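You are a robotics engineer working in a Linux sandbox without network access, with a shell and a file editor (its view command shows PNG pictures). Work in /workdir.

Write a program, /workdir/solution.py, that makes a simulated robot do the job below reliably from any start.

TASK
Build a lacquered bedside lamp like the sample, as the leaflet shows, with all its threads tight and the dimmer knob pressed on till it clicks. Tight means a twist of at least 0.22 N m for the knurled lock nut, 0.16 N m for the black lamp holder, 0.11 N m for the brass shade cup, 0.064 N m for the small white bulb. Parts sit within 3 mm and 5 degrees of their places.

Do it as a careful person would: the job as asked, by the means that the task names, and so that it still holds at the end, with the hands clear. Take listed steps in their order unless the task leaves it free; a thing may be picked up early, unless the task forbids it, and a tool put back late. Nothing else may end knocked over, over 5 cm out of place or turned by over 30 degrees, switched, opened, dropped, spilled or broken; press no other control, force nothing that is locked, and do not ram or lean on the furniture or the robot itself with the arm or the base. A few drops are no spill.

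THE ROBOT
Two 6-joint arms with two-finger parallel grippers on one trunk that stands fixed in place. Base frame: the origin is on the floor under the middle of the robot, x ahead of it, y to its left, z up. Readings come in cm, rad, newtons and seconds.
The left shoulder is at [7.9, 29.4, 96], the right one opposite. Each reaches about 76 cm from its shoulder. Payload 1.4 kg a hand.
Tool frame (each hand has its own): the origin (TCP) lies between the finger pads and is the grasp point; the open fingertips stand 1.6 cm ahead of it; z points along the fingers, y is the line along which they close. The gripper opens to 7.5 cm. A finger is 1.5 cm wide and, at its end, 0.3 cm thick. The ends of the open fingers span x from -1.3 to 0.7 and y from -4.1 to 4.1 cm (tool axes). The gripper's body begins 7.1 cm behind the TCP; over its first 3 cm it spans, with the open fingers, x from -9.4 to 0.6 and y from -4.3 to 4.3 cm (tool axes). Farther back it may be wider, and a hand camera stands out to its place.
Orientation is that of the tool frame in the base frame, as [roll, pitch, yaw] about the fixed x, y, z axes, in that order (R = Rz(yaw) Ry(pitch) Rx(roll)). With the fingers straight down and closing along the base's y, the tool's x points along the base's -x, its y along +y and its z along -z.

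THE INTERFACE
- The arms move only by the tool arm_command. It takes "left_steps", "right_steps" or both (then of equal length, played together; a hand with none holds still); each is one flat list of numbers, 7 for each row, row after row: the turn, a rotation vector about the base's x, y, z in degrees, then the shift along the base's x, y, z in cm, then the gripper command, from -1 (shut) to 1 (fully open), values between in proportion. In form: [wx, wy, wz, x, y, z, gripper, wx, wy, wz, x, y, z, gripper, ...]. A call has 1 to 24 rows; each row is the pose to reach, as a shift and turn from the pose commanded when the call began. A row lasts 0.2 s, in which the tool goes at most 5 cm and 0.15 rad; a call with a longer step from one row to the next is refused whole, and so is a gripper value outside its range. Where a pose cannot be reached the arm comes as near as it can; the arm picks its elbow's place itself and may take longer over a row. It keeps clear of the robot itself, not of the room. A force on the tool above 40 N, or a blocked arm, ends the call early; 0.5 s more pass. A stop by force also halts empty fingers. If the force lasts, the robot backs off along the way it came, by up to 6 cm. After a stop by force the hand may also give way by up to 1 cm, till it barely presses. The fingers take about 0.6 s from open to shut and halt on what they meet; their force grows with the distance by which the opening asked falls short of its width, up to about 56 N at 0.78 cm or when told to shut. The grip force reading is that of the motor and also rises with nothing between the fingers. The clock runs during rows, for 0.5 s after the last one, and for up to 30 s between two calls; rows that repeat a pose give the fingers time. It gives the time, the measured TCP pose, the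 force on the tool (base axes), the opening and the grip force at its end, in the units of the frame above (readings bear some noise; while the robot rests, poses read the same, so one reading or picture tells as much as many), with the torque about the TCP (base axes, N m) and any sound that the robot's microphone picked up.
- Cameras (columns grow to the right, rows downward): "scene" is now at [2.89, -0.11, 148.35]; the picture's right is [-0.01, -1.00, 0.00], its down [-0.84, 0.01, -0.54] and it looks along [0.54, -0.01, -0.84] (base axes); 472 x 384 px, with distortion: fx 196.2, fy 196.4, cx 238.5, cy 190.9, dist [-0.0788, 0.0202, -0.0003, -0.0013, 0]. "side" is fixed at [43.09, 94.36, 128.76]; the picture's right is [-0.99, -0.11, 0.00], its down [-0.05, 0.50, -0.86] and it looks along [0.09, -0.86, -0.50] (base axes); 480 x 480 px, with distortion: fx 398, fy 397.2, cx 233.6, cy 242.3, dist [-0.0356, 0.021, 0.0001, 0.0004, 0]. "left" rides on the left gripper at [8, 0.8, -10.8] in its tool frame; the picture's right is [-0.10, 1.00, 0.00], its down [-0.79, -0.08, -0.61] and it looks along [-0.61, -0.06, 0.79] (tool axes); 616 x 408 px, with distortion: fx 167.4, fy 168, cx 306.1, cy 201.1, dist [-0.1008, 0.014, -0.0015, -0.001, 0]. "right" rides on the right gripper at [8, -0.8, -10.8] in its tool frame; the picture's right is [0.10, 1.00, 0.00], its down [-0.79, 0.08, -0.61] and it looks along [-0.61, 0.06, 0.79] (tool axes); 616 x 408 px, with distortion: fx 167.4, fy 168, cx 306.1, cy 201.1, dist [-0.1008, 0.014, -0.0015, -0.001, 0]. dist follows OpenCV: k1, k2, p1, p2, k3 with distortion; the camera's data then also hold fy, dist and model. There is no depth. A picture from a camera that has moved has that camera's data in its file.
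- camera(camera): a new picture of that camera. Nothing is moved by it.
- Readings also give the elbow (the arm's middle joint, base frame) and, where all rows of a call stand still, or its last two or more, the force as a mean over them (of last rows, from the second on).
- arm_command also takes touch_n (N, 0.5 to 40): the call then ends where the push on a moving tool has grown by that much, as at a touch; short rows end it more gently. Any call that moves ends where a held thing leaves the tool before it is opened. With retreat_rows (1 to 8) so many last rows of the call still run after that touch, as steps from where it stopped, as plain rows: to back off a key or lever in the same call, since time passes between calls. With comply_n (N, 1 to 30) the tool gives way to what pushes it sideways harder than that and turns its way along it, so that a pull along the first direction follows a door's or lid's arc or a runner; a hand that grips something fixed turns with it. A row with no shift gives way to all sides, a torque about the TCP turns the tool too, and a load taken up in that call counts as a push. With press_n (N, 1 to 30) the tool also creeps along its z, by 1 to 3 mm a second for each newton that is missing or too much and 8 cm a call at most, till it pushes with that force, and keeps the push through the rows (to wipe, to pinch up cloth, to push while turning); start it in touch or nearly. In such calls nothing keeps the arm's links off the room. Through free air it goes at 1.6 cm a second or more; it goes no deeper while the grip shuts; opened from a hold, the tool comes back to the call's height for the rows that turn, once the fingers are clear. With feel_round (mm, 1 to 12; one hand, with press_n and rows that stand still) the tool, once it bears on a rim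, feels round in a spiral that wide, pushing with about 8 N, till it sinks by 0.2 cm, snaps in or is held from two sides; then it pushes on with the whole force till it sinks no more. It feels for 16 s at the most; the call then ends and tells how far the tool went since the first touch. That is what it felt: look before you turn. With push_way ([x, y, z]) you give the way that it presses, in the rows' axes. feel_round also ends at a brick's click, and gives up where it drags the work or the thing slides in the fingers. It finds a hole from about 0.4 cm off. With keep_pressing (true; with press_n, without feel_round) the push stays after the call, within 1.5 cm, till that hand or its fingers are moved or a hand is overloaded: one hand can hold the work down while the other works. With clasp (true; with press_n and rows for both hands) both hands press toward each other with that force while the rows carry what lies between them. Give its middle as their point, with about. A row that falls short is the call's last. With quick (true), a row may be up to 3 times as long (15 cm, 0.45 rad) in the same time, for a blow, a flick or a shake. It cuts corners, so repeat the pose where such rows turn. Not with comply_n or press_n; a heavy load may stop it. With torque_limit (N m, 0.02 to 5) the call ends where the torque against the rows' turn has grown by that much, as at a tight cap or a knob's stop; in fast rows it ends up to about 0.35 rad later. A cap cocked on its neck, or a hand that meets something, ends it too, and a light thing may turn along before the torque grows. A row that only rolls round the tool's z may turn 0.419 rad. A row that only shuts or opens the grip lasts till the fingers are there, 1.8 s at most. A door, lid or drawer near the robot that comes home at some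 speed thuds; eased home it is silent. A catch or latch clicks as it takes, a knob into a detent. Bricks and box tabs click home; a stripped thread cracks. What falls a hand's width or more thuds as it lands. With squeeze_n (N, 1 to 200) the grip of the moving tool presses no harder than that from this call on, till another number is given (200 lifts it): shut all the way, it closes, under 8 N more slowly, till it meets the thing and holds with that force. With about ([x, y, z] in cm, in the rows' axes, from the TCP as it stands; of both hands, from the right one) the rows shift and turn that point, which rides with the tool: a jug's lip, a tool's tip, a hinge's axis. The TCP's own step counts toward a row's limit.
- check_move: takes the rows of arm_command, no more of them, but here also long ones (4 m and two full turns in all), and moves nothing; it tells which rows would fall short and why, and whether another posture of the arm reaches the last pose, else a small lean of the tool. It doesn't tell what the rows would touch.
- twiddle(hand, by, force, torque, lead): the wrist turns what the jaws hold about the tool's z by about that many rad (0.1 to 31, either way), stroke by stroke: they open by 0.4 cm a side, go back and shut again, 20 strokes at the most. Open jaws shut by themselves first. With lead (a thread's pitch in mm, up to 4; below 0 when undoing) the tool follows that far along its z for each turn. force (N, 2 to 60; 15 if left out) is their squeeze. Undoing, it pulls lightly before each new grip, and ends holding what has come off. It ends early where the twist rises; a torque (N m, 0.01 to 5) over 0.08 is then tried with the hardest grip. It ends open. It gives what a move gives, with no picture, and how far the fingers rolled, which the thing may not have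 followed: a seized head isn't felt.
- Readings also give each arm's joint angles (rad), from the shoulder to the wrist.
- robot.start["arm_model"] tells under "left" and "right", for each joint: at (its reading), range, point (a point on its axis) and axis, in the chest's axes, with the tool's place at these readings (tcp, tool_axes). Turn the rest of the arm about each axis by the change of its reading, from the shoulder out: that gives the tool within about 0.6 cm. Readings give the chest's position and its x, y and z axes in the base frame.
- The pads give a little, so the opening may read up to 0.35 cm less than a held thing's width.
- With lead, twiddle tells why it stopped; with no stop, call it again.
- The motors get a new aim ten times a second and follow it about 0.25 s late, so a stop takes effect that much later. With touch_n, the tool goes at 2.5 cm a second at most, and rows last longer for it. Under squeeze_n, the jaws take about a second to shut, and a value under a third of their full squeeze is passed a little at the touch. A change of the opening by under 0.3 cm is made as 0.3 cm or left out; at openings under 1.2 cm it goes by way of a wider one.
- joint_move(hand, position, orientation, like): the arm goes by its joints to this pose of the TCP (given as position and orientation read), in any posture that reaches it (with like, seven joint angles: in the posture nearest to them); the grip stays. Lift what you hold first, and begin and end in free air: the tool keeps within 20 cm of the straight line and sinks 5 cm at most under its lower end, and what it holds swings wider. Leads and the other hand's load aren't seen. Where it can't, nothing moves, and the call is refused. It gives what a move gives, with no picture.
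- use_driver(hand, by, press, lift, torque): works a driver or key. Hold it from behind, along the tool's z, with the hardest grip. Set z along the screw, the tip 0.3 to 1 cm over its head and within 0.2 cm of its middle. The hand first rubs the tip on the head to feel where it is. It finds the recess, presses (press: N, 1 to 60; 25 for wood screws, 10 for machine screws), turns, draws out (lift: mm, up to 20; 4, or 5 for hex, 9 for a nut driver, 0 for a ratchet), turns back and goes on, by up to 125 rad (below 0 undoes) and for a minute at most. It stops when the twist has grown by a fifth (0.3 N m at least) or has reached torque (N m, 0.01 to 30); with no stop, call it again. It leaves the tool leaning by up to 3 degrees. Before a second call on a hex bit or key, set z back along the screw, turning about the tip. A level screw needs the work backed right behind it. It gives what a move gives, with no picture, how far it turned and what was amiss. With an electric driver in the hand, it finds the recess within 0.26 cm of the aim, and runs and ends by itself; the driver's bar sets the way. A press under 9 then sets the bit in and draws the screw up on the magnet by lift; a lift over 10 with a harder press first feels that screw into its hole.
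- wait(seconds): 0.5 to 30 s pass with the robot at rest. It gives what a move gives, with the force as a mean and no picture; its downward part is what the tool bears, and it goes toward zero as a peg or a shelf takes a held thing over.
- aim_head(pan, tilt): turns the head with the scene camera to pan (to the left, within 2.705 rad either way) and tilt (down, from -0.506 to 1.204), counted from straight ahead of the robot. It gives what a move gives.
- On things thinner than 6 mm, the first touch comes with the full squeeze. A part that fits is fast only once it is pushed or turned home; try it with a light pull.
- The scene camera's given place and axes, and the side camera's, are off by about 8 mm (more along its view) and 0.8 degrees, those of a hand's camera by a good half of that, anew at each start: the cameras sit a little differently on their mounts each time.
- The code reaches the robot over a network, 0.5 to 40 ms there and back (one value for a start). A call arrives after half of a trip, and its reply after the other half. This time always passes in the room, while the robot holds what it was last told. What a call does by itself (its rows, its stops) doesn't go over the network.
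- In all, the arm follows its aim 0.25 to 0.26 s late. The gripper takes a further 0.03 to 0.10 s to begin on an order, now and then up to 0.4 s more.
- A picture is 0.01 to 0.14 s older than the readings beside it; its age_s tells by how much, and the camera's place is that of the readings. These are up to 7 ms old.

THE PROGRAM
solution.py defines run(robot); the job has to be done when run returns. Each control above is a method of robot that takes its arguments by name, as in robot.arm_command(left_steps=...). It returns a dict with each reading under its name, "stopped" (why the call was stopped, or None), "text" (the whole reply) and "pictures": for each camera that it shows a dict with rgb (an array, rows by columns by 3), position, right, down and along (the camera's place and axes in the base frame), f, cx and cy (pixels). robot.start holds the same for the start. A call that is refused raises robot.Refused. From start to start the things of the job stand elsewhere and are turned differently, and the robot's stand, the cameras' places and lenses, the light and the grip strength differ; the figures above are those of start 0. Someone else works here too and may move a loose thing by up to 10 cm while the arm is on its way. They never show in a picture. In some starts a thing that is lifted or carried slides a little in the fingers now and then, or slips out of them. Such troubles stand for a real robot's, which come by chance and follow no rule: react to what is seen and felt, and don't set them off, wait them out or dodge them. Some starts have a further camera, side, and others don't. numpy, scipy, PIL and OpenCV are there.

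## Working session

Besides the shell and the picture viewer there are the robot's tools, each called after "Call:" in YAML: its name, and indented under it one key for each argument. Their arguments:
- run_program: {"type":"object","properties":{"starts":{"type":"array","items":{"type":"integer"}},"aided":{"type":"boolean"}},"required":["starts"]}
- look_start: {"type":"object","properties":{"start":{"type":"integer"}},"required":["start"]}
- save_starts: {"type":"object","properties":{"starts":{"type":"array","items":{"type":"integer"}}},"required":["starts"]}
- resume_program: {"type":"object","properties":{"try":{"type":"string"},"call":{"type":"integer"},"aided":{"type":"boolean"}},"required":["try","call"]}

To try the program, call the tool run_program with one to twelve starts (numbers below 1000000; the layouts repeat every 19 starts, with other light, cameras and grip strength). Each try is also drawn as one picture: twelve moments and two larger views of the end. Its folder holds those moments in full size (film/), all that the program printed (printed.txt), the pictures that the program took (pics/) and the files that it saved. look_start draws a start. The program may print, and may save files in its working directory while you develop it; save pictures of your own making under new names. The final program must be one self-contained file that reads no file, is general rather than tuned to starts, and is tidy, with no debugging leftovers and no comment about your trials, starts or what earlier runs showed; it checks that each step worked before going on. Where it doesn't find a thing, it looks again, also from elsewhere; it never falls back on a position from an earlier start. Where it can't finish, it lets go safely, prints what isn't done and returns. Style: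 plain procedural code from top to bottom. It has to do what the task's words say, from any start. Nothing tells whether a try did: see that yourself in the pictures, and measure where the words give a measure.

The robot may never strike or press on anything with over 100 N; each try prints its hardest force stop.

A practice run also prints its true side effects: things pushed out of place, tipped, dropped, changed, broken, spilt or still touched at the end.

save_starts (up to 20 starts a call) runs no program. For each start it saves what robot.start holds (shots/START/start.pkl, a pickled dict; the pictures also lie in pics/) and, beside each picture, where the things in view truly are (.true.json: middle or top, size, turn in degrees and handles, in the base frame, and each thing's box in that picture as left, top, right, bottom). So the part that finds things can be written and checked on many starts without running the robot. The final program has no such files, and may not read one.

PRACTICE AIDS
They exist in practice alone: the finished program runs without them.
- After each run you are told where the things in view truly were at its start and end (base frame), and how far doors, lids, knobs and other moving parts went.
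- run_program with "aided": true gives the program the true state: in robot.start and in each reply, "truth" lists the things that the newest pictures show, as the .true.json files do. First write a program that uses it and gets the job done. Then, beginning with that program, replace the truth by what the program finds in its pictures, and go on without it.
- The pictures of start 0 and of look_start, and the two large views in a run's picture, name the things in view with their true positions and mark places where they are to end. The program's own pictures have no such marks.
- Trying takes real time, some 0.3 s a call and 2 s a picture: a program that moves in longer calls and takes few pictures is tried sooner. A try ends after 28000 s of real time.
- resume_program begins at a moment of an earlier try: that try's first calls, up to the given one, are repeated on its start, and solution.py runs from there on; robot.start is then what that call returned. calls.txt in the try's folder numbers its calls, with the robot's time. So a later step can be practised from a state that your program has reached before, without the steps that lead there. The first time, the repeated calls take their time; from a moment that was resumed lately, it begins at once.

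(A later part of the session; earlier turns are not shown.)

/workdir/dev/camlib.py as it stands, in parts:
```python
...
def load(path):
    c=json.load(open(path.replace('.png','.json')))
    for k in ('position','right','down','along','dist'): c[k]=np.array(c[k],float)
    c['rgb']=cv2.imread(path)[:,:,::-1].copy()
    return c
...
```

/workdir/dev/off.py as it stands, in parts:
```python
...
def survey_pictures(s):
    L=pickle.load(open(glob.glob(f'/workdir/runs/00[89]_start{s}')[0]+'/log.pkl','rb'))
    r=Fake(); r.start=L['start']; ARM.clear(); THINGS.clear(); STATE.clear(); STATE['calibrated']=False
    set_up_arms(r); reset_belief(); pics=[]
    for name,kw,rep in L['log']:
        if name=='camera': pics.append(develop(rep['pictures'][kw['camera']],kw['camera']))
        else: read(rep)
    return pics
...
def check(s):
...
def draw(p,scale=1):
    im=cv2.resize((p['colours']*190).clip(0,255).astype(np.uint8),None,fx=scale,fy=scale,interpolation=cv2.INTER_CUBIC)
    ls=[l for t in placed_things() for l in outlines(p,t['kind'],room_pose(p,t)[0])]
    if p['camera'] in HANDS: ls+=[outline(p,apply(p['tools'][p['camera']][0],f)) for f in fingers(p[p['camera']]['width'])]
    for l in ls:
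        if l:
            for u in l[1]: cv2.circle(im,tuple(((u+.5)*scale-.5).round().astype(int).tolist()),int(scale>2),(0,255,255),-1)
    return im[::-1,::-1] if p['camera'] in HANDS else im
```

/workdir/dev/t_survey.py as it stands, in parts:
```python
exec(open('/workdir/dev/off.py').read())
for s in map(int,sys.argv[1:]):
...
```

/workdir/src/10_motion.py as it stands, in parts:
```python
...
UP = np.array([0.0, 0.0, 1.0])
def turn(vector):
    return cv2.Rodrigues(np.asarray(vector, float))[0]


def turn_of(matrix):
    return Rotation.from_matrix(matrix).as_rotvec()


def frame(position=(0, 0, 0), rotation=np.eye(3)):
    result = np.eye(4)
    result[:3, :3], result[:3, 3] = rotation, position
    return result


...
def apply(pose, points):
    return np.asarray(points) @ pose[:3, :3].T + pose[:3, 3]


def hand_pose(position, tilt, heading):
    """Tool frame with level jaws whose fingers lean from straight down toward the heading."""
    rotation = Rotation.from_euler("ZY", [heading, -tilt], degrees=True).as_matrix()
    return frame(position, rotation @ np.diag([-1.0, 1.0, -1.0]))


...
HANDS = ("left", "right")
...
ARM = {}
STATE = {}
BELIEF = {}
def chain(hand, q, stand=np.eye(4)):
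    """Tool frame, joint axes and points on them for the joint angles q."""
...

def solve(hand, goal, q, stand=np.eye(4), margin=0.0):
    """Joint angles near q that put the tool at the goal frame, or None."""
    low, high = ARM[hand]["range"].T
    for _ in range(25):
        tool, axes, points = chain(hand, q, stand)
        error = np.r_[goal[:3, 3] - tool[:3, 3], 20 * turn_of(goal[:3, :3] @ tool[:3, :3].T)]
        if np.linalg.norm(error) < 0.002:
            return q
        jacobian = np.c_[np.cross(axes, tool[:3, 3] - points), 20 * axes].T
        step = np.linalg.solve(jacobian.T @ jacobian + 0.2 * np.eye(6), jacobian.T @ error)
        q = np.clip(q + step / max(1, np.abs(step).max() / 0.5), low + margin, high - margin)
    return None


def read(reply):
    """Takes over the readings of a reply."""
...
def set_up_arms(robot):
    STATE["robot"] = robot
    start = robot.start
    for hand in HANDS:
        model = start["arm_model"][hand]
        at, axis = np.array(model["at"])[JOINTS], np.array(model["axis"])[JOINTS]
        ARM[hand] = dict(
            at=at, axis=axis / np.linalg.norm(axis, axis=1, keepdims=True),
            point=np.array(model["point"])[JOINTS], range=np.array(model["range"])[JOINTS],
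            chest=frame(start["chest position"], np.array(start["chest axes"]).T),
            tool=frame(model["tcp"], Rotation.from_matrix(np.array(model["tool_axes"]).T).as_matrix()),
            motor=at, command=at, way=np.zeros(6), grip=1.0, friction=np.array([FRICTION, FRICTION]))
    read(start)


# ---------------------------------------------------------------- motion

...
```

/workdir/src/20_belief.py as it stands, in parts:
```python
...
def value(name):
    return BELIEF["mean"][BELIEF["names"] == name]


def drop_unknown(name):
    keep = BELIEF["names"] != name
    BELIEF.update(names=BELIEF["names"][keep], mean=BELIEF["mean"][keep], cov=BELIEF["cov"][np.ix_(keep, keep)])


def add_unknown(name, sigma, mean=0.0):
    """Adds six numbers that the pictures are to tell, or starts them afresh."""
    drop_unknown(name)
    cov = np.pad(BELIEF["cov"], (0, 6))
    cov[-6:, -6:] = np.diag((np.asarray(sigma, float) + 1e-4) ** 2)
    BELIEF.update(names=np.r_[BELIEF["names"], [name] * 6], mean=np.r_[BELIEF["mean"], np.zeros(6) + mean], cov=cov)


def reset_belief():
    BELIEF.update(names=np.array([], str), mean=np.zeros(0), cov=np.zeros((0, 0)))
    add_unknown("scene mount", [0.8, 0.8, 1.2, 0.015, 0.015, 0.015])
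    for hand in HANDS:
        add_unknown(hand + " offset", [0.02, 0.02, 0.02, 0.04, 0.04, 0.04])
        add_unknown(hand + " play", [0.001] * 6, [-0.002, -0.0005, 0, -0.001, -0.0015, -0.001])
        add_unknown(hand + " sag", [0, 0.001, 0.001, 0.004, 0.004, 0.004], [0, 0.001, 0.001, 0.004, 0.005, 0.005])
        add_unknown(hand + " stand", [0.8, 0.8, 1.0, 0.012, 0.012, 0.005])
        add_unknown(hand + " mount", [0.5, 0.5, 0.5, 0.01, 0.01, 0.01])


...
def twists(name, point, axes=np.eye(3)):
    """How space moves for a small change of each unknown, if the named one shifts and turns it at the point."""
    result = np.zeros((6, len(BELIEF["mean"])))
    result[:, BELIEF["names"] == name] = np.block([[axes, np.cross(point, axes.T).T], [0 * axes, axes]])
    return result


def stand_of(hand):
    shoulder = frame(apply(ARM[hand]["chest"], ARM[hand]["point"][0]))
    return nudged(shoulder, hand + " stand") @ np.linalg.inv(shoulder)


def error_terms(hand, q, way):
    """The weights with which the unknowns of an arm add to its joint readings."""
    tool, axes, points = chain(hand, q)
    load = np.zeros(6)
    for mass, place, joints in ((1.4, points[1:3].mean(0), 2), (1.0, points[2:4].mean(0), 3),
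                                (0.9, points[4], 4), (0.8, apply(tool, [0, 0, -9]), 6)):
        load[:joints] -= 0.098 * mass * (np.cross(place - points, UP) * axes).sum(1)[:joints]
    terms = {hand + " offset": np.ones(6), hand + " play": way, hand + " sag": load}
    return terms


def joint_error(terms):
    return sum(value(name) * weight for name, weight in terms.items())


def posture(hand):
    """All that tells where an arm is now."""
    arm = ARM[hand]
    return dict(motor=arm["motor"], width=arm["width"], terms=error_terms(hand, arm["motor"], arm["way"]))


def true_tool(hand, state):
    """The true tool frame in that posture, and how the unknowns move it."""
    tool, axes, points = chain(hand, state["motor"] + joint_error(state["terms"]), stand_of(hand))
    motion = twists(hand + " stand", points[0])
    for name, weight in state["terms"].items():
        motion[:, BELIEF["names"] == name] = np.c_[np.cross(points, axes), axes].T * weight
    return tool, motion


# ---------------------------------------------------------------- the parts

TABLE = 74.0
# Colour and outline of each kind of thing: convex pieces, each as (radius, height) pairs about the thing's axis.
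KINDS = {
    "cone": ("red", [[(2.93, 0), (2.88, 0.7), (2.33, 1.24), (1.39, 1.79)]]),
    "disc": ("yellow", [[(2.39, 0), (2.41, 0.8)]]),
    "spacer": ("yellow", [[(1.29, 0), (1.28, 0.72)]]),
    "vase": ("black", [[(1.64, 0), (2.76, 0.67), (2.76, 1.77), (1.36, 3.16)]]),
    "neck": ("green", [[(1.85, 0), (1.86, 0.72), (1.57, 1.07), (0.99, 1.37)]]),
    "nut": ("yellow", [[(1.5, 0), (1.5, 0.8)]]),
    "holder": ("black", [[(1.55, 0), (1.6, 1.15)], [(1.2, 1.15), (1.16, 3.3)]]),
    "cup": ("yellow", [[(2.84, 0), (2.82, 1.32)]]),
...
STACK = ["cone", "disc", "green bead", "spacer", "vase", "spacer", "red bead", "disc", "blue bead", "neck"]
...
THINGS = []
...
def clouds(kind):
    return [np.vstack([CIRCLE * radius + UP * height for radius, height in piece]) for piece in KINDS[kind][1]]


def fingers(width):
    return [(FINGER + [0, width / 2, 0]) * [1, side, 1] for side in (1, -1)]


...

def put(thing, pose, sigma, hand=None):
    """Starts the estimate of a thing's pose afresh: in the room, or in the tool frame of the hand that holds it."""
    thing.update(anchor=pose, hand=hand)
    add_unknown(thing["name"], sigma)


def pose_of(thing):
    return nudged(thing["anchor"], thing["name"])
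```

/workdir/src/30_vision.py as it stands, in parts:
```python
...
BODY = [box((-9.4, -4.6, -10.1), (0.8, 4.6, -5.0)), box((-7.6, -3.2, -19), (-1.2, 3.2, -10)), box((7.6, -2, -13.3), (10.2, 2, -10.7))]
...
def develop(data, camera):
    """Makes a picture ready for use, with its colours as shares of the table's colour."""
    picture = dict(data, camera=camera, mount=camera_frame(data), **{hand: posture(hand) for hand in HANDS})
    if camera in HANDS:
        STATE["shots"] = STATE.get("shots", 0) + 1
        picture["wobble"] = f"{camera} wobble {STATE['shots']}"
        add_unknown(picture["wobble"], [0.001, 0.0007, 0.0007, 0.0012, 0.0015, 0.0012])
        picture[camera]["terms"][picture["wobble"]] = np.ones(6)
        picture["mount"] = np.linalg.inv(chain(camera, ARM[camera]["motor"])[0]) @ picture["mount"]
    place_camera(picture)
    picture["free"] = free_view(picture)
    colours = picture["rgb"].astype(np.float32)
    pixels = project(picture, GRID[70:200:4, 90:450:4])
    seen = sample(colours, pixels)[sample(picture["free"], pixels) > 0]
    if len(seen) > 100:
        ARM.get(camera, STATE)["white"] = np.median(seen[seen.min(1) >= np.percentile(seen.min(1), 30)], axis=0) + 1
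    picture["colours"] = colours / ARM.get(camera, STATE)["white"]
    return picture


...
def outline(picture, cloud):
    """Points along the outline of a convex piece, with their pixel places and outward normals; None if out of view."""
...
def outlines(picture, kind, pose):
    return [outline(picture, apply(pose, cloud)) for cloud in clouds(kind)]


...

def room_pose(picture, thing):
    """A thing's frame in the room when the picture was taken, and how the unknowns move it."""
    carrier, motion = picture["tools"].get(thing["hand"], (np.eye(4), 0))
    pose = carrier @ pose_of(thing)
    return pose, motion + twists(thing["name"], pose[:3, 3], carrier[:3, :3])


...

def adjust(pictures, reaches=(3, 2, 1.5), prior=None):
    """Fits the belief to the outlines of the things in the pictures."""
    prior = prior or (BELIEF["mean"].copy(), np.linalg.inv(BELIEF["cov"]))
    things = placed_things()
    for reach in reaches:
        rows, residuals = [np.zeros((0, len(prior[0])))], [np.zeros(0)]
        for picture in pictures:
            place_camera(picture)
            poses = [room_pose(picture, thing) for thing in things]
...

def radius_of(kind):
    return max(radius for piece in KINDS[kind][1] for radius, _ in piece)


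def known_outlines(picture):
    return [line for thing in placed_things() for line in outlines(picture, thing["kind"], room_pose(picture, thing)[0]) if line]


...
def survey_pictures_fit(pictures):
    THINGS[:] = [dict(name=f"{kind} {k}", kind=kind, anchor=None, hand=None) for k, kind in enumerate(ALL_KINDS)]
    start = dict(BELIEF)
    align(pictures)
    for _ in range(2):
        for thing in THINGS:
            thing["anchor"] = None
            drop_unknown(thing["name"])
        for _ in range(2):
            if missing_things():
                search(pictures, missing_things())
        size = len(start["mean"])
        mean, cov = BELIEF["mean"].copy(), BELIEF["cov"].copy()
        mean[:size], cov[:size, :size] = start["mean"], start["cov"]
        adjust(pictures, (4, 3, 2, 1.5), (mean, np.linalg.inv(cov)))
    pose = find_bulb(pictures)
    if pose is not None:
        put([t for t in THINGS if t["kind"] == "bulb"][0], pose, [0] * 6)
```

```bash
cd /workdir && df -h . | tail -1 && python3 - <<'E'
import re
m=open('src/10_motion.py').read()
i=m.index('# ---------------------------------------------------------------- motion')
m=m[:i].rstrip()+'\n'
m=m.replace('''def solve(hand, goal, q, stand=np.eye(4), margin=0.0):
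    """Joint angles near q that put the tool at the goal frame, or None."""
    low, high = ARM[hand]["range"].T
    for _ in range(25):
        tool, axes, points = chain(hand, q, stand)''','''def solve(hand, goal, q, stand=np.eye(4), offset=0.0, margin=0.0):
    """Joint angles near q that put the tool at the goal frame, or None."""
    low, high = ARM[hand]["range"].T
    for _ in range(25):
        tool, axes, points = chain(hand, q + offset, stand)''')
m=m.replace('way=np.zeros(6), grip=1.0,','way=np.zeros(6), grip=1.0, wobble=None,')
open('src/10_motion.py','w').write(m)

b=open('src/20_belief.py').read()
b=b.replace('''def reset_belief():''','''def loosen(name, sigma):
    """Allows for a change of about sigma in an unknown since it was last seen."""
    chosen = BELIEF["names"] == name
    BELIEF["cov"][chosen, chosen] += np.square(sigma)


def reset_belief():''')
b=b.replace('''    terms = {hand + " offset": np.ones(6), hand + " play": way, hand + " sag": load}
    return terms''','''    return {hand + " offset": np.ones(6), hand + " play": way, hand + " sag": load}''')
b=b.replace('''    """All that tells where an arm is now."""
    arm = ARM[hand]
    return dict(motor=arm["motor"], width=arm["width"], terms=error_terms(hand, arm["motor"], arm["way"]))
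''','''    """All that tells where an arm is now. Each new posture has a small error of its own, its wobble."""
    arm = ARM[hand]
    if arm["wobble"] is None or np.abs(arm["motor"] - arm["wobble at"]).max() > 0.1:
        STATE["postures"] += 1
        arm["wobble"], arm["wobble at"] = f"wobble {STATE['postures']}", arm["motor"]
        add_unknown(arm["wobble"], [0.001, 0.0007, 0.0007, 0.0012, 0.0015, 0.0012])
    terms = {**error_terms(hand, arm["motor"], arm["way"]), arm["wobble"]: np.ones(6)}
    return dict(motor=arm["motor"], width=arm["width"], terms=terms)


def forget_wobbles():
    for name in set(BELIEF["names"]) - {arm["wobble"] for arm in ARM.values()}:
        if name.startswith("wobble"):
            drop_unknown(name)
''')
b=b.replace('''    return tool, motion

''','''    return tool, motion


def tool_now(hand):
    return true_tool(hand, posture(hand))[0]


def reach(hand, goal, seed, margin=0.04):
    """The motor angles near the seed that truly put the tool at the goal frame, or None."""
    for _ in range(2):
        if seed is not None:
            seed = solve(hand, goal, seed, stand_of(hand), joint_error(error_terms(hand, seed, 0)), margin)
    return seed

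''')
b=b.replace('''def reset_belief():
''','''def reset_belief():
    STATE.update(postures=0, calibrated=False)
''')
b=b.replace('''def put(thing, pose, sigma, hand=None):
    """Starts the estimate of a thing's pose afresh: in the room, or in the tool frame of the hand that holds it."""
    thing.update(anchor=pose, hand=hand)''','''def put(thing, pose, sigma, on="table"):
    """Starts the estimate of a thing's pose afresh: on the table, on the lamp's base or in a hand, in the frame of that."""
    thing.update(anchor=pose, on=on)''')
b=b.rstrip()+'''


def first(kind):
    return next(thing for thing in THINGS if thing["kind"] == kind)


def placed_things():
    return [thing for thing in THINGS if thing["anchor"] is not None]


def radius_of(kind):
    return max(radius for piece in KINDS[kind][1] for radius, _ in piece)


def height_of(kind):
    return max(height for piece in KINDS[kind][1] for _, height in piece)


def room_pose(thing, tools=None):
    """A thing's frame in the room, now or with the tools as given, and how the unknowns move it."""
    if thing["on"] in HANDS:
        carrier, motion = tools[thing["on"]] if tools else true_tool(thing["on"], posture(thing["on"]))
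    else:
        carrier, motion = room_pose(first("base")) if thing["on"] == "base" else (np.eye(4), 0)
    pose = carrier @ pose_of(thing)
    return pose, motion + twists(thing["name"], pose[:3, 3], carrier[:3, :3])
'''
open('src/20_belief.py','w').write(b)

v=open('src/30_vision.py').read()
v=v.replace('''        STATE["shots"] = STATE.get("shots", 0) + 1
        picture["wobble"] = f"{camera} wobble {STATE['shots']}"
        add_unknown(picture["wobble"], [0.001, 0.0007, 0.0007, 0.0012, 0.0015, 0.0012])
        picture[camera]["terms"][picture["wobble"]] = np.ones(6)
''','')
i=v.index('def room_pose(');j=v.index('def adjust(')
v=v[:i]+v[j:]
i=v.index('def radius_of(');j=v.index('def known_outlines(')
v=v[:i]+v[j:]
v=v.replace('room_pose(picture, thing)','room_pose(thing, picture["tools"])')
v=v.replace('anchor=None, hand=None)','anchor=None, on="table")')
v=v.replace('put([t for t in THINGS if t["kind"] == "bulb"][0], pose','put(first("bulb"), pose')
open('src/30_vision.py','w').write(v)
o=open('dev/off.py').read()
o=o.replace('room_pose(p,t)','room_pose(t,p["tools"])')
open('dev/off.py','w').write(o)
E
cat > src/40_moves.py <<'E'


# ---------------------------------------------------------------- moving the arms

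FINE = [1, 3, 4]


class Trouble(Exception):
    """A step has not gone as it should."""


def send(hand, commands, **options):
    """Plays a list of motor commands."""
    arm = ARM[hand]
    rows, last = [], arm["command"]
    for q in commands:
        before, after = chain(hand, last)[0], chain(hand, q)[0]
        count = int(max(np.linalg.norm(after[:3, 3] - before[:3, 3]) / 4.6,
                        np.linalg.norm(turn_of(after[:3, :3] @ before[:3, :3].T)) / 0.14)) + 1
        rows += list(np.linspace(last, q, count + 1)[1:])
        last = q
    for batch in np.array_split(rows, (len(rows) + 23) // 24):
        origin, steps = chain(hand, arm["command"])[0], []
        for q in batch:
            pose = chain(hand, q)[0]
            steps += [*np.degrees(turn_of(pose[:3, :3] @ origin[:3, :3].T)), *(pose[:3, 3] - origin[:3, 3]), arm["grip"]]
        reply = STATE["robot"].arm_command(**{hand + "_steps": [float(value) for value in steps]}, **options)
        read(reply)
        arm["command"] = batch[-1]
        if reply["stopped"] or np.abs(arm["command"] - arm["motor"]).max() > 0.3:
            hold_still(hand)
            raise Trouble(f"the {hand} arm was stopped: {reply['stopped']}")


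def hold_still(hand):
    """After a call that ended early: commands the pose that the arm is in."""
    arm, reply = ARM[hand], STATE["reply"]
    arm["command"] = arm["motor"]
    read(STATE["robot"].joint_move(hand=hand, position=list(reply[hand + "_position"]),
                                   orientation=list(reply[hand + "_orientation"]), like=list(reply[hand + "_joint angles"])))


def lead(hand, step):
    """By how much the commands have to lead the joints for them to move that way against their friction."""
    forward, backward = ARM[hand]["friction"]
    return np.where(step > 0, forward, -backward)


def follow(hand, path, rest=1, **options):
    """Takes the arm along a list of motor angles."""
    arm = ARM[hand]
    last, commands = arm["motor"], [arm["command"]]
    for q in path:
        moving = np.abs(q - last) > 0.0008
        commands.append(np.where(moving, q + lead(hand, q - last), commands[-1]))
        last = np.where(moving, q, last)
    send(hand, commands[1:] + commands[-1:] * rest, **options)


def eased(count):
    return (1 - np.cos(np.arange(1, count + 1) * np.pi / count)) / 2


def row_count(before, after, pace):
    distance, angle = np.linalg.norm(after[:3, 3] - before[:3, 3]), np.linalg.norm(turn_of(after[:3, :3] @ before[:3, :3].T))
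    return int(max(distance / 2.8, angle / 0.08) / pace) + 3


def sweep(hand, a, b):
    """A smooth path from one posture to another."""
    count = max(row_count(chain(hand, a)[0], chain(hand, b)[0], 1.0), int(np.abs(b - a).max() / 0.08) + 3)
    return a + eased(count)[:, None] * (b - a)


def path_through(hand, poses, seed):
    """The motor angles for a list of tool frames, or None if one is out of reach."""
    path = [seed]
    for pose in poses:
        path.append(reach(hand, pose, path[-1], 0.025))
        if path[-1] is None:
            return None
    return path[1:]


def glide(hand, goal, pace=0.5):
    """Takes the tool to a frame along a straight line."""
    start = tool_now(hand)
    shift, twist = goal[:3, 3] - start[:3, 3], turn_of(goal[:3, :3] @ start[:3, :3].T)
    poses = [frame(start[:3, 3] + share * shift, turn(share * twist) @ start[:3, :3])
             for share in eased(row_count(start, goal, pace))]
    path = path_through(hand, poses, ARM[hand]["motor"])
    if path is None:
        raise Trouble(f"the {hand} arm cannot reach along the line")
    follow(hand, path)


def settle(hand, point, goal, tolerance=0.04, joints=FINE, tries=8):
    """Brings a point that rides with the tool to the goal by few joints, while friction holds the rest; gives what is left."""
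    arm, stuck = ARM[hand], np.zeros(6)
    for attempt in range(tries + 1):
        place = apply(tool_now(hand), point)
        _, axes, points = chain(hand, arm["motor"])
        levers = np.cross(axes, place - points)
        step = np.zeros(6)
        step[joints] = np.linalg.lstsq(levers[joints].T, goal - place, rcond=None)[0]
        moving = np.abs(step) * np.linalg.norm(levers, axis=1) > tolerance
        log("    settle", goal - place, step * 1000, (arm["command"] - arm["motor"]) * 1000, level=2)  #D
        if attempt == tries or not moving.any():
            return goal - place
        way, before = np.sign(step), arm["motor"]
        lag = np.maximum(0.75 * np.abs(lead(hand, step)), way * (arm["command"] - before) + 0.0015 * stuck)
        send(hand, [np.where(moving, before + step + way * lag, arm["command"])] * 2)
        stuck = moving & (np.abs(arm["motor"] - before) < 0.0003)


def set_jaws(hand, width, **options):
    """Opens or shuts the fingers to a width."""
    arm = ARM[hand]
    arm["grip"] = float(np.clip(width / 3.75 - 1, -1, 1))
    send(hand, [arm["command"]] * 2, **options)


# ---------------------------------------------------------------- keeping clear

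def spread(corners, count):
    """Points along all lines between the corners."""
    a, b = np.triu_indices(len(corners), 1)
    return np.vstack([corners, *np.linspace(corners[a], corners[b], count + 2)[1:-1]])


def hand_points(hand, width):
    """Points all over a hand and what it holds, in the tool frame."""
    pieces = [spread(piece, 4) for piece in fingers(width)] + [spread(piece, 2) for piece in BODY]
    for thing in placed_things():
        if thing["on"] == hand:
            pieces += [apply(pose_of(thing), cloud[::4]) for cloud in clouds(thing["kind"])]
    return np.vstack(pieces)


def obstacles(leave_out=()):
    """Everything that stands on the table, as upright cylinders: x, y, radius and the height of the top."""
    result = list(STATE.get("clutter", []))
    for thing in placed_things():
        if thing["on"] not in HANDS and thing["name"] not in leave_out:
            for cloud in clouds(thing["kind"]):
                points = apply(room_pose(thing)[0], cloud)
                middle = points[:, :2].mean(0)
                result.append([*middle, np.linalg.norm(points[:, :2] - middle, axis=1).max(), points[:, 2].max()])
    return np.array(result).reshape(-1, 4)


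def clearance(hand, q, points, cylinders, floor=TABLE):
    """How far an arm in this posture keeps from the cylinders and the table."""
    tool, _, joints = chain(hand, q + value(hand + " offset"), stand_of(hand))
    spine = np.vstack([np.linspace(joints[k], joints[k + 1], count) for k, count in ((2, 8), (3, 3), (4, 3))])
    places = np.vstack([apply(tool, points), spine])
    thickness = np.r_[np.zeros(len(points)), np.full(len(spine), 4.5)]
    beside = np.hypot(places[:, :1] - cylinders[:, 0], places[:, 1:2] - cylinders[:, 1]) - cylinders[:, 2]
    gaps = np.minimum(np.maximum(beside, places[:, 2:] - cylinders[:, 3]).min(1, initial=99), places[:, 2] - floor)
    return (gaps - thickness).min()


def travel(hand, goal, room=3.0):
    """Takes the arm to a posture, by way of another one where the straight way is not clear."""
    arm, cylinders = ARM[hand], obstacles()
    start, points = arm["motor"], hand_points(hand, max(arm["width"], 3.75 * (arm["grip"] + 1)))
    ends = [(chain(hand, q)[0][:3, 3], clearance(hand, q, points, cylinders) - 0.3) for q in (start, goal)]

    def is_clear(a, b):
        for q in np.linspace(a, b, int(np.abs(b - a).max() / 0.035) + 3)[1:-1]:
            place = chain(hand, q)[0][:3, 3]
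            wanted = min(room, *(gap + 0.2 * np.linalg.norm(place - end) for end, gap in ends))
            if clearance(hand, q, points, cylinders) < wanted:
                return False
        return True

    if is_clear(start, goal):
        return follow(hand, sweep(hand, start, goal))
    chance = np.random.default_rng(0)
    low, high = arm["range"].T
    for scatter in np.linspace(0.1, 0.7, 400):
        via = start + chance.uniform() * (goal - start) + scatter * chance.normal(size=6) * [0.5, 1, 1, 0.7, 0.3, 0.1]
        via = np.clip(via, low + [0.1, 0.1, 0.5, 0.1, 0.5, 0.1], high - 0.1)
        if chain(hand, via)[0][0, 3] > 20 and clearance(hand, via, points, cylinders) > room and is_clear(via, goal) and is_clear(start, via):
            log("    via", chain(hand, via)[0][:3, 3], scatter, level=2)  #D
            return follow(hand, [*sweep(hand, start, via), *sweep(hand, via, goal)])
    raise Trouble(f"the {hand} arm finds no clear way")


def shoulder_bearing(hand, point):
    """The heading from an arm's shoulder to a point, in degrees."""
    offset = point[:2] - apply(ARM[hand]["chest"], ARM[hand]["point"][0])[:2]
    return np.degrees(np.arctan2(offset[1], offset[0]))


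def posture_for(hand, goal):
    """Motor angles for a tool frame with the elbow up, or None."""
    return reach(hand, goal, np.array([-np.radians(shoulder_bearing(hand, goal[:3, 3])), 0.9, 1.3, 0.5, 1.57, 0]))


def side_pose(hand, x, y, z, tilt, heading):
    """A tool frame as given for the left hand, mirrored for the right one."""
    side = 1 if hand == "left" else -1
    return hand_pose([x, y * side, z], tilt, heading * side)


def park(hand):
    goal = posture_for(hand, side_pose(hand, 22, 42, 99, 10, -15))
    if np.abs(goal - ARM[hand]["motor"]).max() > 0.1:
        travel(hand, goal)
E
cat > src/50_job.py <<'E'


# ---------------------------------------------------------------- looking

VIEWS = [(36, 40, 97, 5, 5), (46, 36, 97, 20, -15), (46, 20, 98, 40, 15), (42, 9, 97, 20, -10), (33, 14, 97, 0, -45),
         (46, 28, 99, 45, -40), (22, 42, 99, 10, -15)]


def photograph(camera):
    return develop(STATE["robot"].camera(camera=camera)["pictures"][camera], camera)


def look(*cameras, reaches=(4, 2.5, 1.5)):
    """Takes pictures and fits the belief to them."""
    forget_wobbles()
    pictures = [photograph(camera) for camera in cameras]
    adjust(pictures, reaches)
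    keep_pictures(pictures)  #D
    return pictures


def survey():
    """Looks over the whole table with all cameras, finds the things, and learns the arms' and cameras' errors."""
    for hand in HANDS:
        park(hand)
    pictures = [photograph("scene")]
    for hand in HANDS:
        for view in VIEWS:
            follow(hand, sweep(hand, ARM[hand]["motor"], posture_for(hand, side_pose(hand, *view))))
            pictures.append(photograph(hand))
    survey_pictures_fit(pictures)
    STATE["calibrated"] = True


# ---------------------------------------------------------------- picking up

# For each kind: the width between the fingers, and the height over its foot of the fingertips' lowest corner.
GRIPS = {"cone": (5.6, 0.15), "disc": (4.7, 0.15), "red bead": (4.0, 0.35), "green bead": (4.0, 0.35), "blue bead": (4.0, 0.35),
         "spacer": (2.5, 0.15), "vase": (5.3, 0.6), "neck": (3.6, 0.15), "nut": (2.9, 0.15), "holder": (3.0, 0.3),
         "cup": (5.6, 0.3), "shade": (4.9, 3.5), "crown": (5.5, 0.5), "knob": (1.9, 0.25)}
ROD_TOP = 19.3


def grip_pose(foot, height, tilt, heading):
    """The tool frame whose fingertips' lowest corner is at that height over the foot of an upright thing, a little past its axis."""
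    ahead = 0.1 * np.array([np.cos(np.radians(heading)), np.sin(np.radians(heading)), 0])
    return hand_pose(foot + height * UP + ahead, tilt, heading) @ frame([-0.7, 0, -1.6]) @ frame([0.55 * np.exp(-tilt / 15), 0, 0])


def raised(pose, height):
    return frame(height * UP) @ pose


def rod_point(height):
    return apply(room_pose(first("base"))[0], height * UP)


def plan_grip(thing, liked_tilt):
    """The hand, tilt and heading with which a thing can best be taken and brought over the rod."""
    width, height = GRIPS[thing["kind"]]
    foot, cylinders = room_pose(thing)[0][:3, 3], obstacles([thing["name"]])
    options = []
    for hand in HANDS:
        points = hand_points(hand, min(width + 1.8, 7.5))
        for tilt in range(20, 58, 3):
            over = rod_point(ROD_TOP + 1.5)
            top = posture_for(hand, grip_pose(over, height, tilt, shoulder_bearing(hand, over)))
            for swing in (0, -15, 15, -30, 30, -45, 45, -60, 60) if top is not None else ():
                heading = shoulder_bearing(hand, foot) + swing
                pose = grip_pose(foot, height, tilt, heading)
                low, high = posture_for(hand, pose), posture_for(hand, raised(pose, 4))
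                if low is None or high is None:
                    if swing == 0:
                        break
                    continue
                gap = min(clearance(hand, low, points, cylinders, 0), apply(pose, BODY[2])[:, 2].min() - TABLE)
                cost = (abs(tilt - liked_tilt) / 10 + abs(swing) / 40 + 4 * max(0, 1.2 - gap)
                        + sum(5 * max(0, 0.8 - q[2]) for q in (high, top)) + (hand != STATE.get("busy")) * 0.3)
                if gap > 0.25:
                    options.append((cost, hand, tilt, heading))
    if not options:
        raise Trouble(f"no hand can take the {thing['kind']}")
    log("  plan", thing["name"], min(options))  #D
    return min(options)[1:]


def take_turn(hand):
    """Clears the other arm away before a hand goes to work."""
    park(HANDS[hand == "left"])
    STATE["busy"] = hand


def pick(thing, liked_tilt=40, squeeze=20):
    """Takes an upright thing from the table; gives the hand and its tilt."""
    width, height = GRIPS[thing["kind"]]
    hand, tilt, heading = plan_grip(thing, liked_tilt)
    take_turn(hand)

    def aim():
        return grip_pose(room_pose(thing)[0][:3, 3], height, tilt, heading)

    ARM[hand]["grip"] = min(width + 1.8, 7.5) / 3.75 - 1
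    travel(hand, posture_for(hand, raised(aim(), height_of(thing["kind"]) - height + 2.5)))
    loosen(thing["name"], [0.1, 0.1, 0, 0, 0, 0])
    picture, = look(hand)
    log("  hover", picture["match"].get(thing["name"]), value(thing["name"])[:2])  #D
    glide(hand, raised(aim(), 0.5))
    picture, = look(hand)
    log("  low", picture["match"].get(thing["name"]), value(thing["name"])[:2])  #D
    left = settle(hand, np.zeros(3), aim()[:3, 3], 0.05)
    set_jaws(hand, 0, squeeze_n=squeeze)
    held = np.linalg.inv(tool_now(hand)) @ room_pose(thing)[0]
    log("  gripped", left, ARM[hand]["width"], STATE["reply"][hand + "_gripper_force"], held[:3, 3])  #D
    held[1, 3] = 0
    put(thing, held, [0.1, 0.05, 0.1, 0.005, 0.01, 0.005], hand)
    glide(hand, raised(tool_now(hand), 4))
    picture, = look(hand)
    log("  lifted", picture["match"].get(thing["name"]), ARM[hand]["width"], value(thing["name"]))  #D
    return hand, tilt


# ---------------------------------------------------------------- putting on the rod

def carrying_pose(thing, foot, heading):
    """The tool frame that holds the thing upright with its foot there."""
    held = pose_of(thing)
    axis = held[:3, 2]
    pose = hand_pose([0, 0, 0], np.degrees(np.arctan2(-axis[0], -axis[2])), heading)
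    pose[:3, 3] = foot - pose[:3, :3] @ held[:3, 3]
    return pose


def find_hole(hand, thing, heading, top):
    """Pecks at the rod's top, round the place where it should be, till the held thing sinks over it."""
    ahead = np.array([np.cos(np.radians(heading)), np.sin(np.radians(heading)), 0])
    aside = np.cross(UP, ahead)
    spots = sorted(((0.1 * a + 0.05 * (b % 2), 0.09 * b) for a in range(-4, 5) for b in range(-3, 4)),
                   key=lambda spot: np.hypot(spot[0], 1.6 * spot[1]))
    foot = pose_of(thing)[:3, 3]
    for a, b in spots[:25]:
        goal = rod_point(top + 0.3) + a * ahead + b * aside
        left = settle(hand, foot, goal, 0.03)
        after = settle(hand, foot, goal - 1.0 * UP, 0.1, [1], 1)
        log("  peck", a, b, left, after, STATE["reply"][hand + "_force"])  #D
        if after[2] > -0.4:
            return
    raise Trouble(f"the {thing['kind']} does not go over the rod")


def thread_on(hand, tilt, thing, level):
    """Slips the held thing over the rod and lets it go as near to its level as the fingers allow."""
    heading = shoulder_bearing(hand, rod_point(0))
    travel(hand, posture_for(hand, carrying_pose(thing, rod_point(ROD_TOP + 1.5), heading)))
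    glide(hand, carrying_pose(thing, rod_point(ROD_TOP + 0.6), heading))
    loosen(first("base")["name"], [0.05, 0.05, 0, 0, 0, 0])
    picture, = look(hand)
    log("  over", picture["match"].get(thing["name"]), picture["match"].get(first("base")["name"]), value(thing["name"]), rod_point(0))  #D
    find_hole(hand, thing, heading, ROD_TOP)
    lowest = max(level + 0.15, ROD_TOP - (7.1 / np.cos(np.radians(tilt)) - 1.2))
    glide(hand, raised(tool_now(hand), rod_point(lowest)[2] - room_pose(thing)[0][2, 3]), 0.35)
    set_jaws(hand, min(GRIPS[thing["kind"]][0] + 1.5, 7.5))
    put(thing, frame(level * UP), [0.04, 0.04, 0.15, 0, 0, 0], "base")
    glide(hand, tool_now(hand) @ frame([0, 0, -6]))
    loosen(first("base")["name"], [0.05, 0.05, 0, 0, 0, 0])
    picture, = look(hand)
    log("  placed", picture["match"].get(thing["name"]), value(thing["name"])[:3], rod_point(0))  #D


def build_stack():
    level = 2.6
    for thing in THINGS[:len(STACK)]:
        if thing["on"] != "base":
            hand, tilt = pick(thing)
            thread_on(hand, tilt, thing, level)
            checkpoint(thing["name"])  #D
        level += THICKNESS[thing["kind"]]


THICKNESS = {"cone": 1.8, "disc": 0.85, "green bead": 1.8, "red bead": 1.8, "blue bead": 1.8, "spacer": 0.8, "vase": 3.2, "neck": 1.4}
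E
cat > dev/dbg.py <<'E'


import pickle, time, glob, os
np.set_printoptions(precision=2, suppress=True, linewidth=220)
LOG = []
DEV = dict(calls=0, level=1, shots=0, t0=time.time(), full=open('full.txt', 'w'))
def log(*a, level=1):
    a = [tuple(round(float(y), 2) if isinstance(y, (float, np.floating)) else y for y in x) if isinstance(x, tuple) else round(float(x), 2) if isinstance(x, (float, np.floating)) else x for x in a]
    print(DEV['calls'], *a, file=DEV['full'], flush=True)
    if level <= DEV['level']: print(*a)
def wrap(robot):
    class W:
        start = robot.start
        Refused = robot.Refused
        def __getattr__(self, name):
            def f(**kw):
                r = getattr(robot, name)(**kw)
                DEV['calls'] += 1
                LOG.append((DEV['calls'], name, kw, {k: v for k, v in r.items() if k not in ('pictures', 'text')}, {h: ARM[h]['command'] for h in ARM}))
                extra = [l for l in r['text'].split('\n') if l and not l.startswith(('left_', 'right_', 'chest', 'head', 't:', 'taken', 'left joints', 'right joints'))]
                if extra: log('   >>', DEV['calls'], name, extra)
                return r
            return f
    return W()
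def overlay(p, scale=2):
    im = cv2.resize((p['colours']*190).clip(0,255).astype(np.uint8), None, fx=scale, fy=scale, interpolation=cv2.INTER_CUBIC)
    ls = [l for t in placed_things() for l in outlines(p, t['kind'], room_pose(t, p['tools'])[0])]
    if p['camera'] in HANDS: ls += [outline(p, apply(p['tools'][p['camera']][0], f)) for f in fingers(p[p['camera']]['width'])]
    for l in ls:
        if l:
            for u in l[1]: cv2.circle(im, tuple(((u+.5)*scale-.5).round().astype(int).tolist()), int(scale>2), (0,255,255), -1)
    return im[::-1, ::-1] if p['camera'] in HANDS else im
def keep_pictures(pictures):
    for p in pictures:
        cv2.imwrite(f"o{DEV['calls']:04d}{p['camera'][0]}.jpg", overlay(p)[:, :, ::-1], [cv2.IMWRITE_JPEG_QUALITY, 90])
    if DEV.get('save'):
        pickle.dump(([{k: v for k, v in p.items() if k not in ('colours', 'known', 'gaps')} for p in pictures], ARM, BELIEF, THINGS, {k: v for k, v in STATE.items() if k not in ('robot', 'sites')}), open(f"p{DEV['calls']:04d}.pkl", 'wb'))
def checkpoint(tag):
    log('== checkpoint', tag, 'call', DEV['calls'], 't', STATE['reply']['t'], 'real', round(time.time() - DEV['t0']))
    pickle.dump((ARM, BELIEF, THINGS, {k: v for k, v in STATE.items() if k not in ('robot', 'sites')}), open(f"ck{DEV['calls']}.pkl", 'wb'))
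def restore(robot, run, call):
    a, b, t, s = pickle.load(open(f'/workdir/runs/{run}/ck{call}.pkl', 'rb'))
    ARM.update(a); BELIEF.update(b); THINGS[:] = t; STATE.update(s); STATE['robot'] = robot; DEV['calls'] = call
def dump():
    pickle.dump(LOG, open('log.pkl', 'wb'))
E
cat > dev/build.py <<'E'
"""python3 dev/build.py [main.py] : dev build with that main; without: the final build"""
import sys, glob, re
src=''.join(open(f).read() for f in sorted(glob.glob('/workdir/src/*.py')))
if len(sys.argv)>1:
    src+=open('/workdir/dev/dbg.py').read()+'\n'+open(sys.argv[1]).read()
else:
    src=''.join(l for l in src.splitlines(True) if not l.rstrip().endswith('#D'))
compile(src,'solution.py','exec')
open('/workdir/solution.py','w').write(src)
E
cat > dev/m1.py <<'E'
def run(robot):
    robot = wrap(robot); DEV['save'] = True
    set_up_arms(robot); reset_belief()
    try:
        survey(); checkpoint('survey')
        log([t['kind'] for t in THINGS if t['anchor'] is None])
        build_stack()
    finally:
        dump()
E
python3 dev/build.py dev/m1.py && cat > /tmp/t1.py <<'E'
exec(open('/workdir/dev/off.py').read())
def log(*a,level=1): print(*a)
pics=survey_pictures(0);survey_pictures_fit(pics);print(check(0))
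for t in THINGS[:17]:
    if t['kind']!='bulb':
        t0=time.time();plan_grip(t,40);print(time.time()-t0)
for h in HANDS:
    for v in VIEWS: print(posture_for(h,side_pose(h,*v)))
E
python3 /tmp/t1.py
```

```text
/dev/vda        252G  2.8G   79G   4% /
([], array([ 0.028,  0.55 ,  0.009, -0.   ]), np.float64(0.25), np.float64(0.07))
  plan cone 0 (0.4, 'left', 41, np.float64(-33.33579950370361))
0.6385941505432129
  plan disc 1 (0.4, 'left', 41, np.float64(19.97018042752164))
0.39366722106933594
  plan green bead 2 (0.4, 'left', 41, np.float64(4.977813634980101))
0.4640681743621826
  plan spacer 3 (0.4, 'left', 41, np.float64(12.521867546516969))
0.38823390007019043
  plan vase 4 (0.4, 'left', 41, np.float64(-5.759817874002641))
0.38656020164489746
  plan spacer 5 (0.4, 'left', 41, np.float64(4.080381395661607))
0.38747096061706543
  plan red bead 6 (0.4, 'left', 41, np.float64(-13.701661009516794))
0.7295727729797363
  plan disc 7 (0.4, 'left', 41, np.float64(1.819178991097875))
0.5338232517242432
  plan blue bead 8 (0.4, 'left', 41, np.float64(12.896228656039114))
0.5112004280090332
  plan neck 9 (np.float64(1.2738436397850164), 'left', 47, np.float64(-17.984640963505736))
0.4229435920715332
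  plan nut 10 (0.4, 'left', 41, np.float64(-42.56285280868274))
0.5997219085693359
  plan holder 11 (np.float64(0.6416287936837202), 'right', 41, np.float64(-9.868826724388116))
0.3567328453063965
  plan cup 12 (1.0, 'right', 47, np.float64(23.00309984134571))
0.473583459854126
  plan shade 14 (1.0, 'right', 47, np.float64(2.1754722719152064))
0.3158278465270996
  plan knob 15 (0.4, 'left', 41, np.float64(-52.15112777081965))
0.5978026390075684
  plan crown 16 (0.7, 'right', 44, np.float64(16.438902489463626))
0.47560572624206543
[-0.3    0.303  1.508  1.304  1.566 -0.209]
[-0.169  0.419  1.355  1.104  1.441 -0.404]
[0.325 0.184 1.72  0.685 1.945 0.478]
[0.516 0.456 1.296 1.112 1.691 0.328]
[ 0.537  0.365  1.431  1.401  1.574 -0.246]
[-0.112  0.134  1.77   0.687  1.047 -0.634]
[-0.566 -0.224  1.97   1.338  1.461 -0.817]
[-0.304  0.254  1.551  1.231  1.52  -0.264]
[-0.167  0.367  1.409  1.024  1.394 -0.453]
[0.345 0.138 1.755 0.621 1.907 0.443]
[0.54  0.412 1.346 1.033 1.652 0.3  ]
[ 0.564  0.322  1.473  1.325  1.529 -0.268]
[-0.109  0.083  1.804  0.625  1.    -0.684]
[-0.592 -0.266  1.978  1.295  1.411 -0.894]
```

Call:
run_program:
  starts: [0]

```text
start 0: the program crashed; ended at 276 s after 239 calls; force stops 0; side effects: ll cone is still touched; picture: runs/010_start0/film.png
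truly, at the start (base frame, cm): red cone middle [37.6, 9.6, 74.9], turned 43.0 degrees; yellow disc middle [44.5, 44.5, 74.4], turned -46.0 degrees; green bead middle [68.5, 36.2, 74.9], turned -47.0 degrees; brass spacer middle [56.9, 34.2, 74.4], turned 66.0 degrees; black vase middle [54.0, 25.7, 75.6], turned -28.0 degrees; brass spacer middle [52.7, 41.0, 74.4], turned 56.0 degrees; red bead middle [44.0, 21.2, 74.9], turned -10.0 degrees; yellow disc middle [40.2, 31.5, 74.4], turned -21.0 degrees; blue bead middle [66.5, 44.6, 74.9], turned -105.0 degrees; green neck middle [68.5, 10.5, 74.7], turned 16.0 degrees; amber lamp shade middle [55.9, -27.6, 77.9], turned -107.0 degrees; black shade crown middle [59.2, -13.8, 75.0], turned 63.0 degrees; knurled lock nut middle [43.4, -3.7, 74.4], turned 81.0 degrees; black lamp holder middle [52.7, -37.5, 75.7], turned 28.0 degrees; brass shade cup middle [67.4, -3.2, 74.7], turned -7.0 degrees; small white bulb middle [44.3, -37.1, 75.3], turned -118.0 degrees
truly, at the end (base frame, cm): red cone middle [55.5, 4.9, 94.5], turned 44.0 degrees; yellow disc middle [44.5, 44.5, 74.4], turned -46.0 degrees; green bead middle [68.5, 36.2, 74.9], turned -47.0 degrees; brass spacer middle [56.9, 34.2, 74.4], turned 66.0 degrees; black vase middle [54.0, 25.7, 75.6], turned -28.0 degrees; brass spacer middle [52.7, 41.0, 74.4], turned 56.0 degrees; red bead middle [44.0, 21.2, 74.9], turned -10.0 degrees; yellow disc middle [40.2, 31.5, 74.4], turned -21.0 degrees; blue bead middle [66.5, 44.6, 74.9], turned -105.0 degrees; green neck middle [68.5, 10.5, 74.7], turned 16.0 degrees; amber lamp shade middle [55.9, -27.6, 77.9], turned -107.0 degrees; black shade crown middle [59.2, -13.8, 75.0], turned 63.0 degrees;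 knurled lock nut middle [43.4, -3.7, 74.4], turned 81.0 degrees; black lamp holder middle [52.7, -37.5, 75.7], turned 28.0 degrees; brass shade cup middle [67.4, -3.2, 74.7], turned -7.0 degrees; small white bulb middle [44.3, -37.1, 75.3], turned -118.0 degrees
[-0.03 -0.04 -0.98] [2.2, -2.0, 4.5]
  peck 0.1 0.0 [-0.01  0.01  0.01] [-0.25  0.14 -0.94] [-3.3, 0.4, 5.7]
  peck -0.05 -0.09 [-0.    0.03 -0.04] [ 0.01  0.03 -0.97] [-0.5, -0.2, 3.8]
  peck -0.05 0.09 [ 0.05  0.19 -0.05] [ 0.03  0.1  -0.97] [-1.6, 0.9, 3.2]
  peck 0.05 -0.09 [-0.01  0.03  0.01] [-0.04  0.04 -0.95] [-0.6, -0.3, 3.7]
  peck 0.05 0.09 [-0.01 -0.01 -0.  ] [-0.01 -0.02 -0.96] [-1.2, 0.3, 2.8]
  peck -0.2 0.0 [-0.   -0.03  0.02] [-0.24  0.1  -1.  ] [-3.2, 1.2, 3.3]
  peck 0.2 0.0 [-0.04 -0.01 -0.01] [-0.09  0.01 -0.99] [-5.3, 3.0, 0.4]
  peck -0.15 -0.09 [ 0.   -0.08  0.05] [ 0.05 -0.03 -0.57] [0.0, 0.4, 2.5]
  peck -0.15 0.09 [-0.05  0.03 -0.01] [-0.04  0.02 -0.96] [-3.1, 0.4, 4.2]
  peck 0.15 -0.09 [-0.06  0.05 -0.04] [-0.05  0.06 -0.97] [-3.9, 1.4, 2.0]
  peck 0.15 0.09 [-0.01 -0.02 -0.01] [-0.05 -0.09 -0.98] [-5.4, 2.9, 0.4]
  peck 0.0 -0.18 [ 0.01 -0.01 -0.02] [-0.04 -0.05 -0.99] [-2.6, 1.2, 2.3]
  peck 0.0 0.18 [-0.03 -0.09  0.02] [-0.03  0.01 -0.99] [-0.3, 0.4, 3.3]
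  peck 0.25 -0.09 [-0.03  0.   -0.03] [-0.02 -0.01 -0.96] [-2.5, 0.7, 2.5]
  peck 0.25 0.09 [-0.04 -0.05 -0.  ] [-0.01 -0.   -0.97] [2.4, -0.2, 3.1]
  peck -0.25 -0.09 [-0.19  0.03 -0.13] [-0.26  0.03 -1.  ] [0.5, 0.5, 3.3]
  peck -0.25 0.09 [ 0.02 -0.01  0.03] [-0.08 -0.07 -0.94] [-2.0, 1.2, 2.1]
  peck -0.3 0.0 [-0.01  0.01  0.  ] [-0.03  0.   -0.92] [-0.6, -1.3, 1.8]
  peck 0.3 0.0 [ 0.18 -0.04  0.28] [-0.17  0.12 -0.79] [-0.8, 1.0, 2.3]
  peck -0.1 -0.18 [-0.06  0.04 -0.05] [-0.06  0.05 -1.01] [-3.0, 1.7, 1.4]
  peck -0.1 0.18 [0.09 0.09 0.02] [ 0.11  0.1  -0.96] [-3.0, 0.9, 1.6]
  peck 0.1 -0.18 [ 0.12 -0.09  0.06] [ 0.12 -0.08 -0.91] [-10.6, 5.6, 4.5]
  peck 0.1 0.18 [-0.25 -0.05 -0.02] [-0.23 -0.07 -0.97] [-3.3, 2.0, 2.0]
Traceback (most recent call last):
  File "solution.py", line 1119, in run
    build_stack()
    ~~~~~~~~~~~^^
  File "solution.py", line 1061, in build_stack
    thread_on(hand, tilt, thing, level)
    ~~~~~~~~~^^^^^^^^^^^^^^^^^^^^^^^^^^
  File "solution.py", line 1045, in thread_on
    find_hole(hand, thing, heading, ROD_TOP)
    ~~~~~~~~~^^^^^^^^^^^^^^^^^^^^^^^^^^^^^^^
  File "solution.py", line 1034, in find_hole
    raise Trouble(f"the {thing['kind']} does not go over the rod")
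<run_path>.Trouble: the cone does not go over the rod
```

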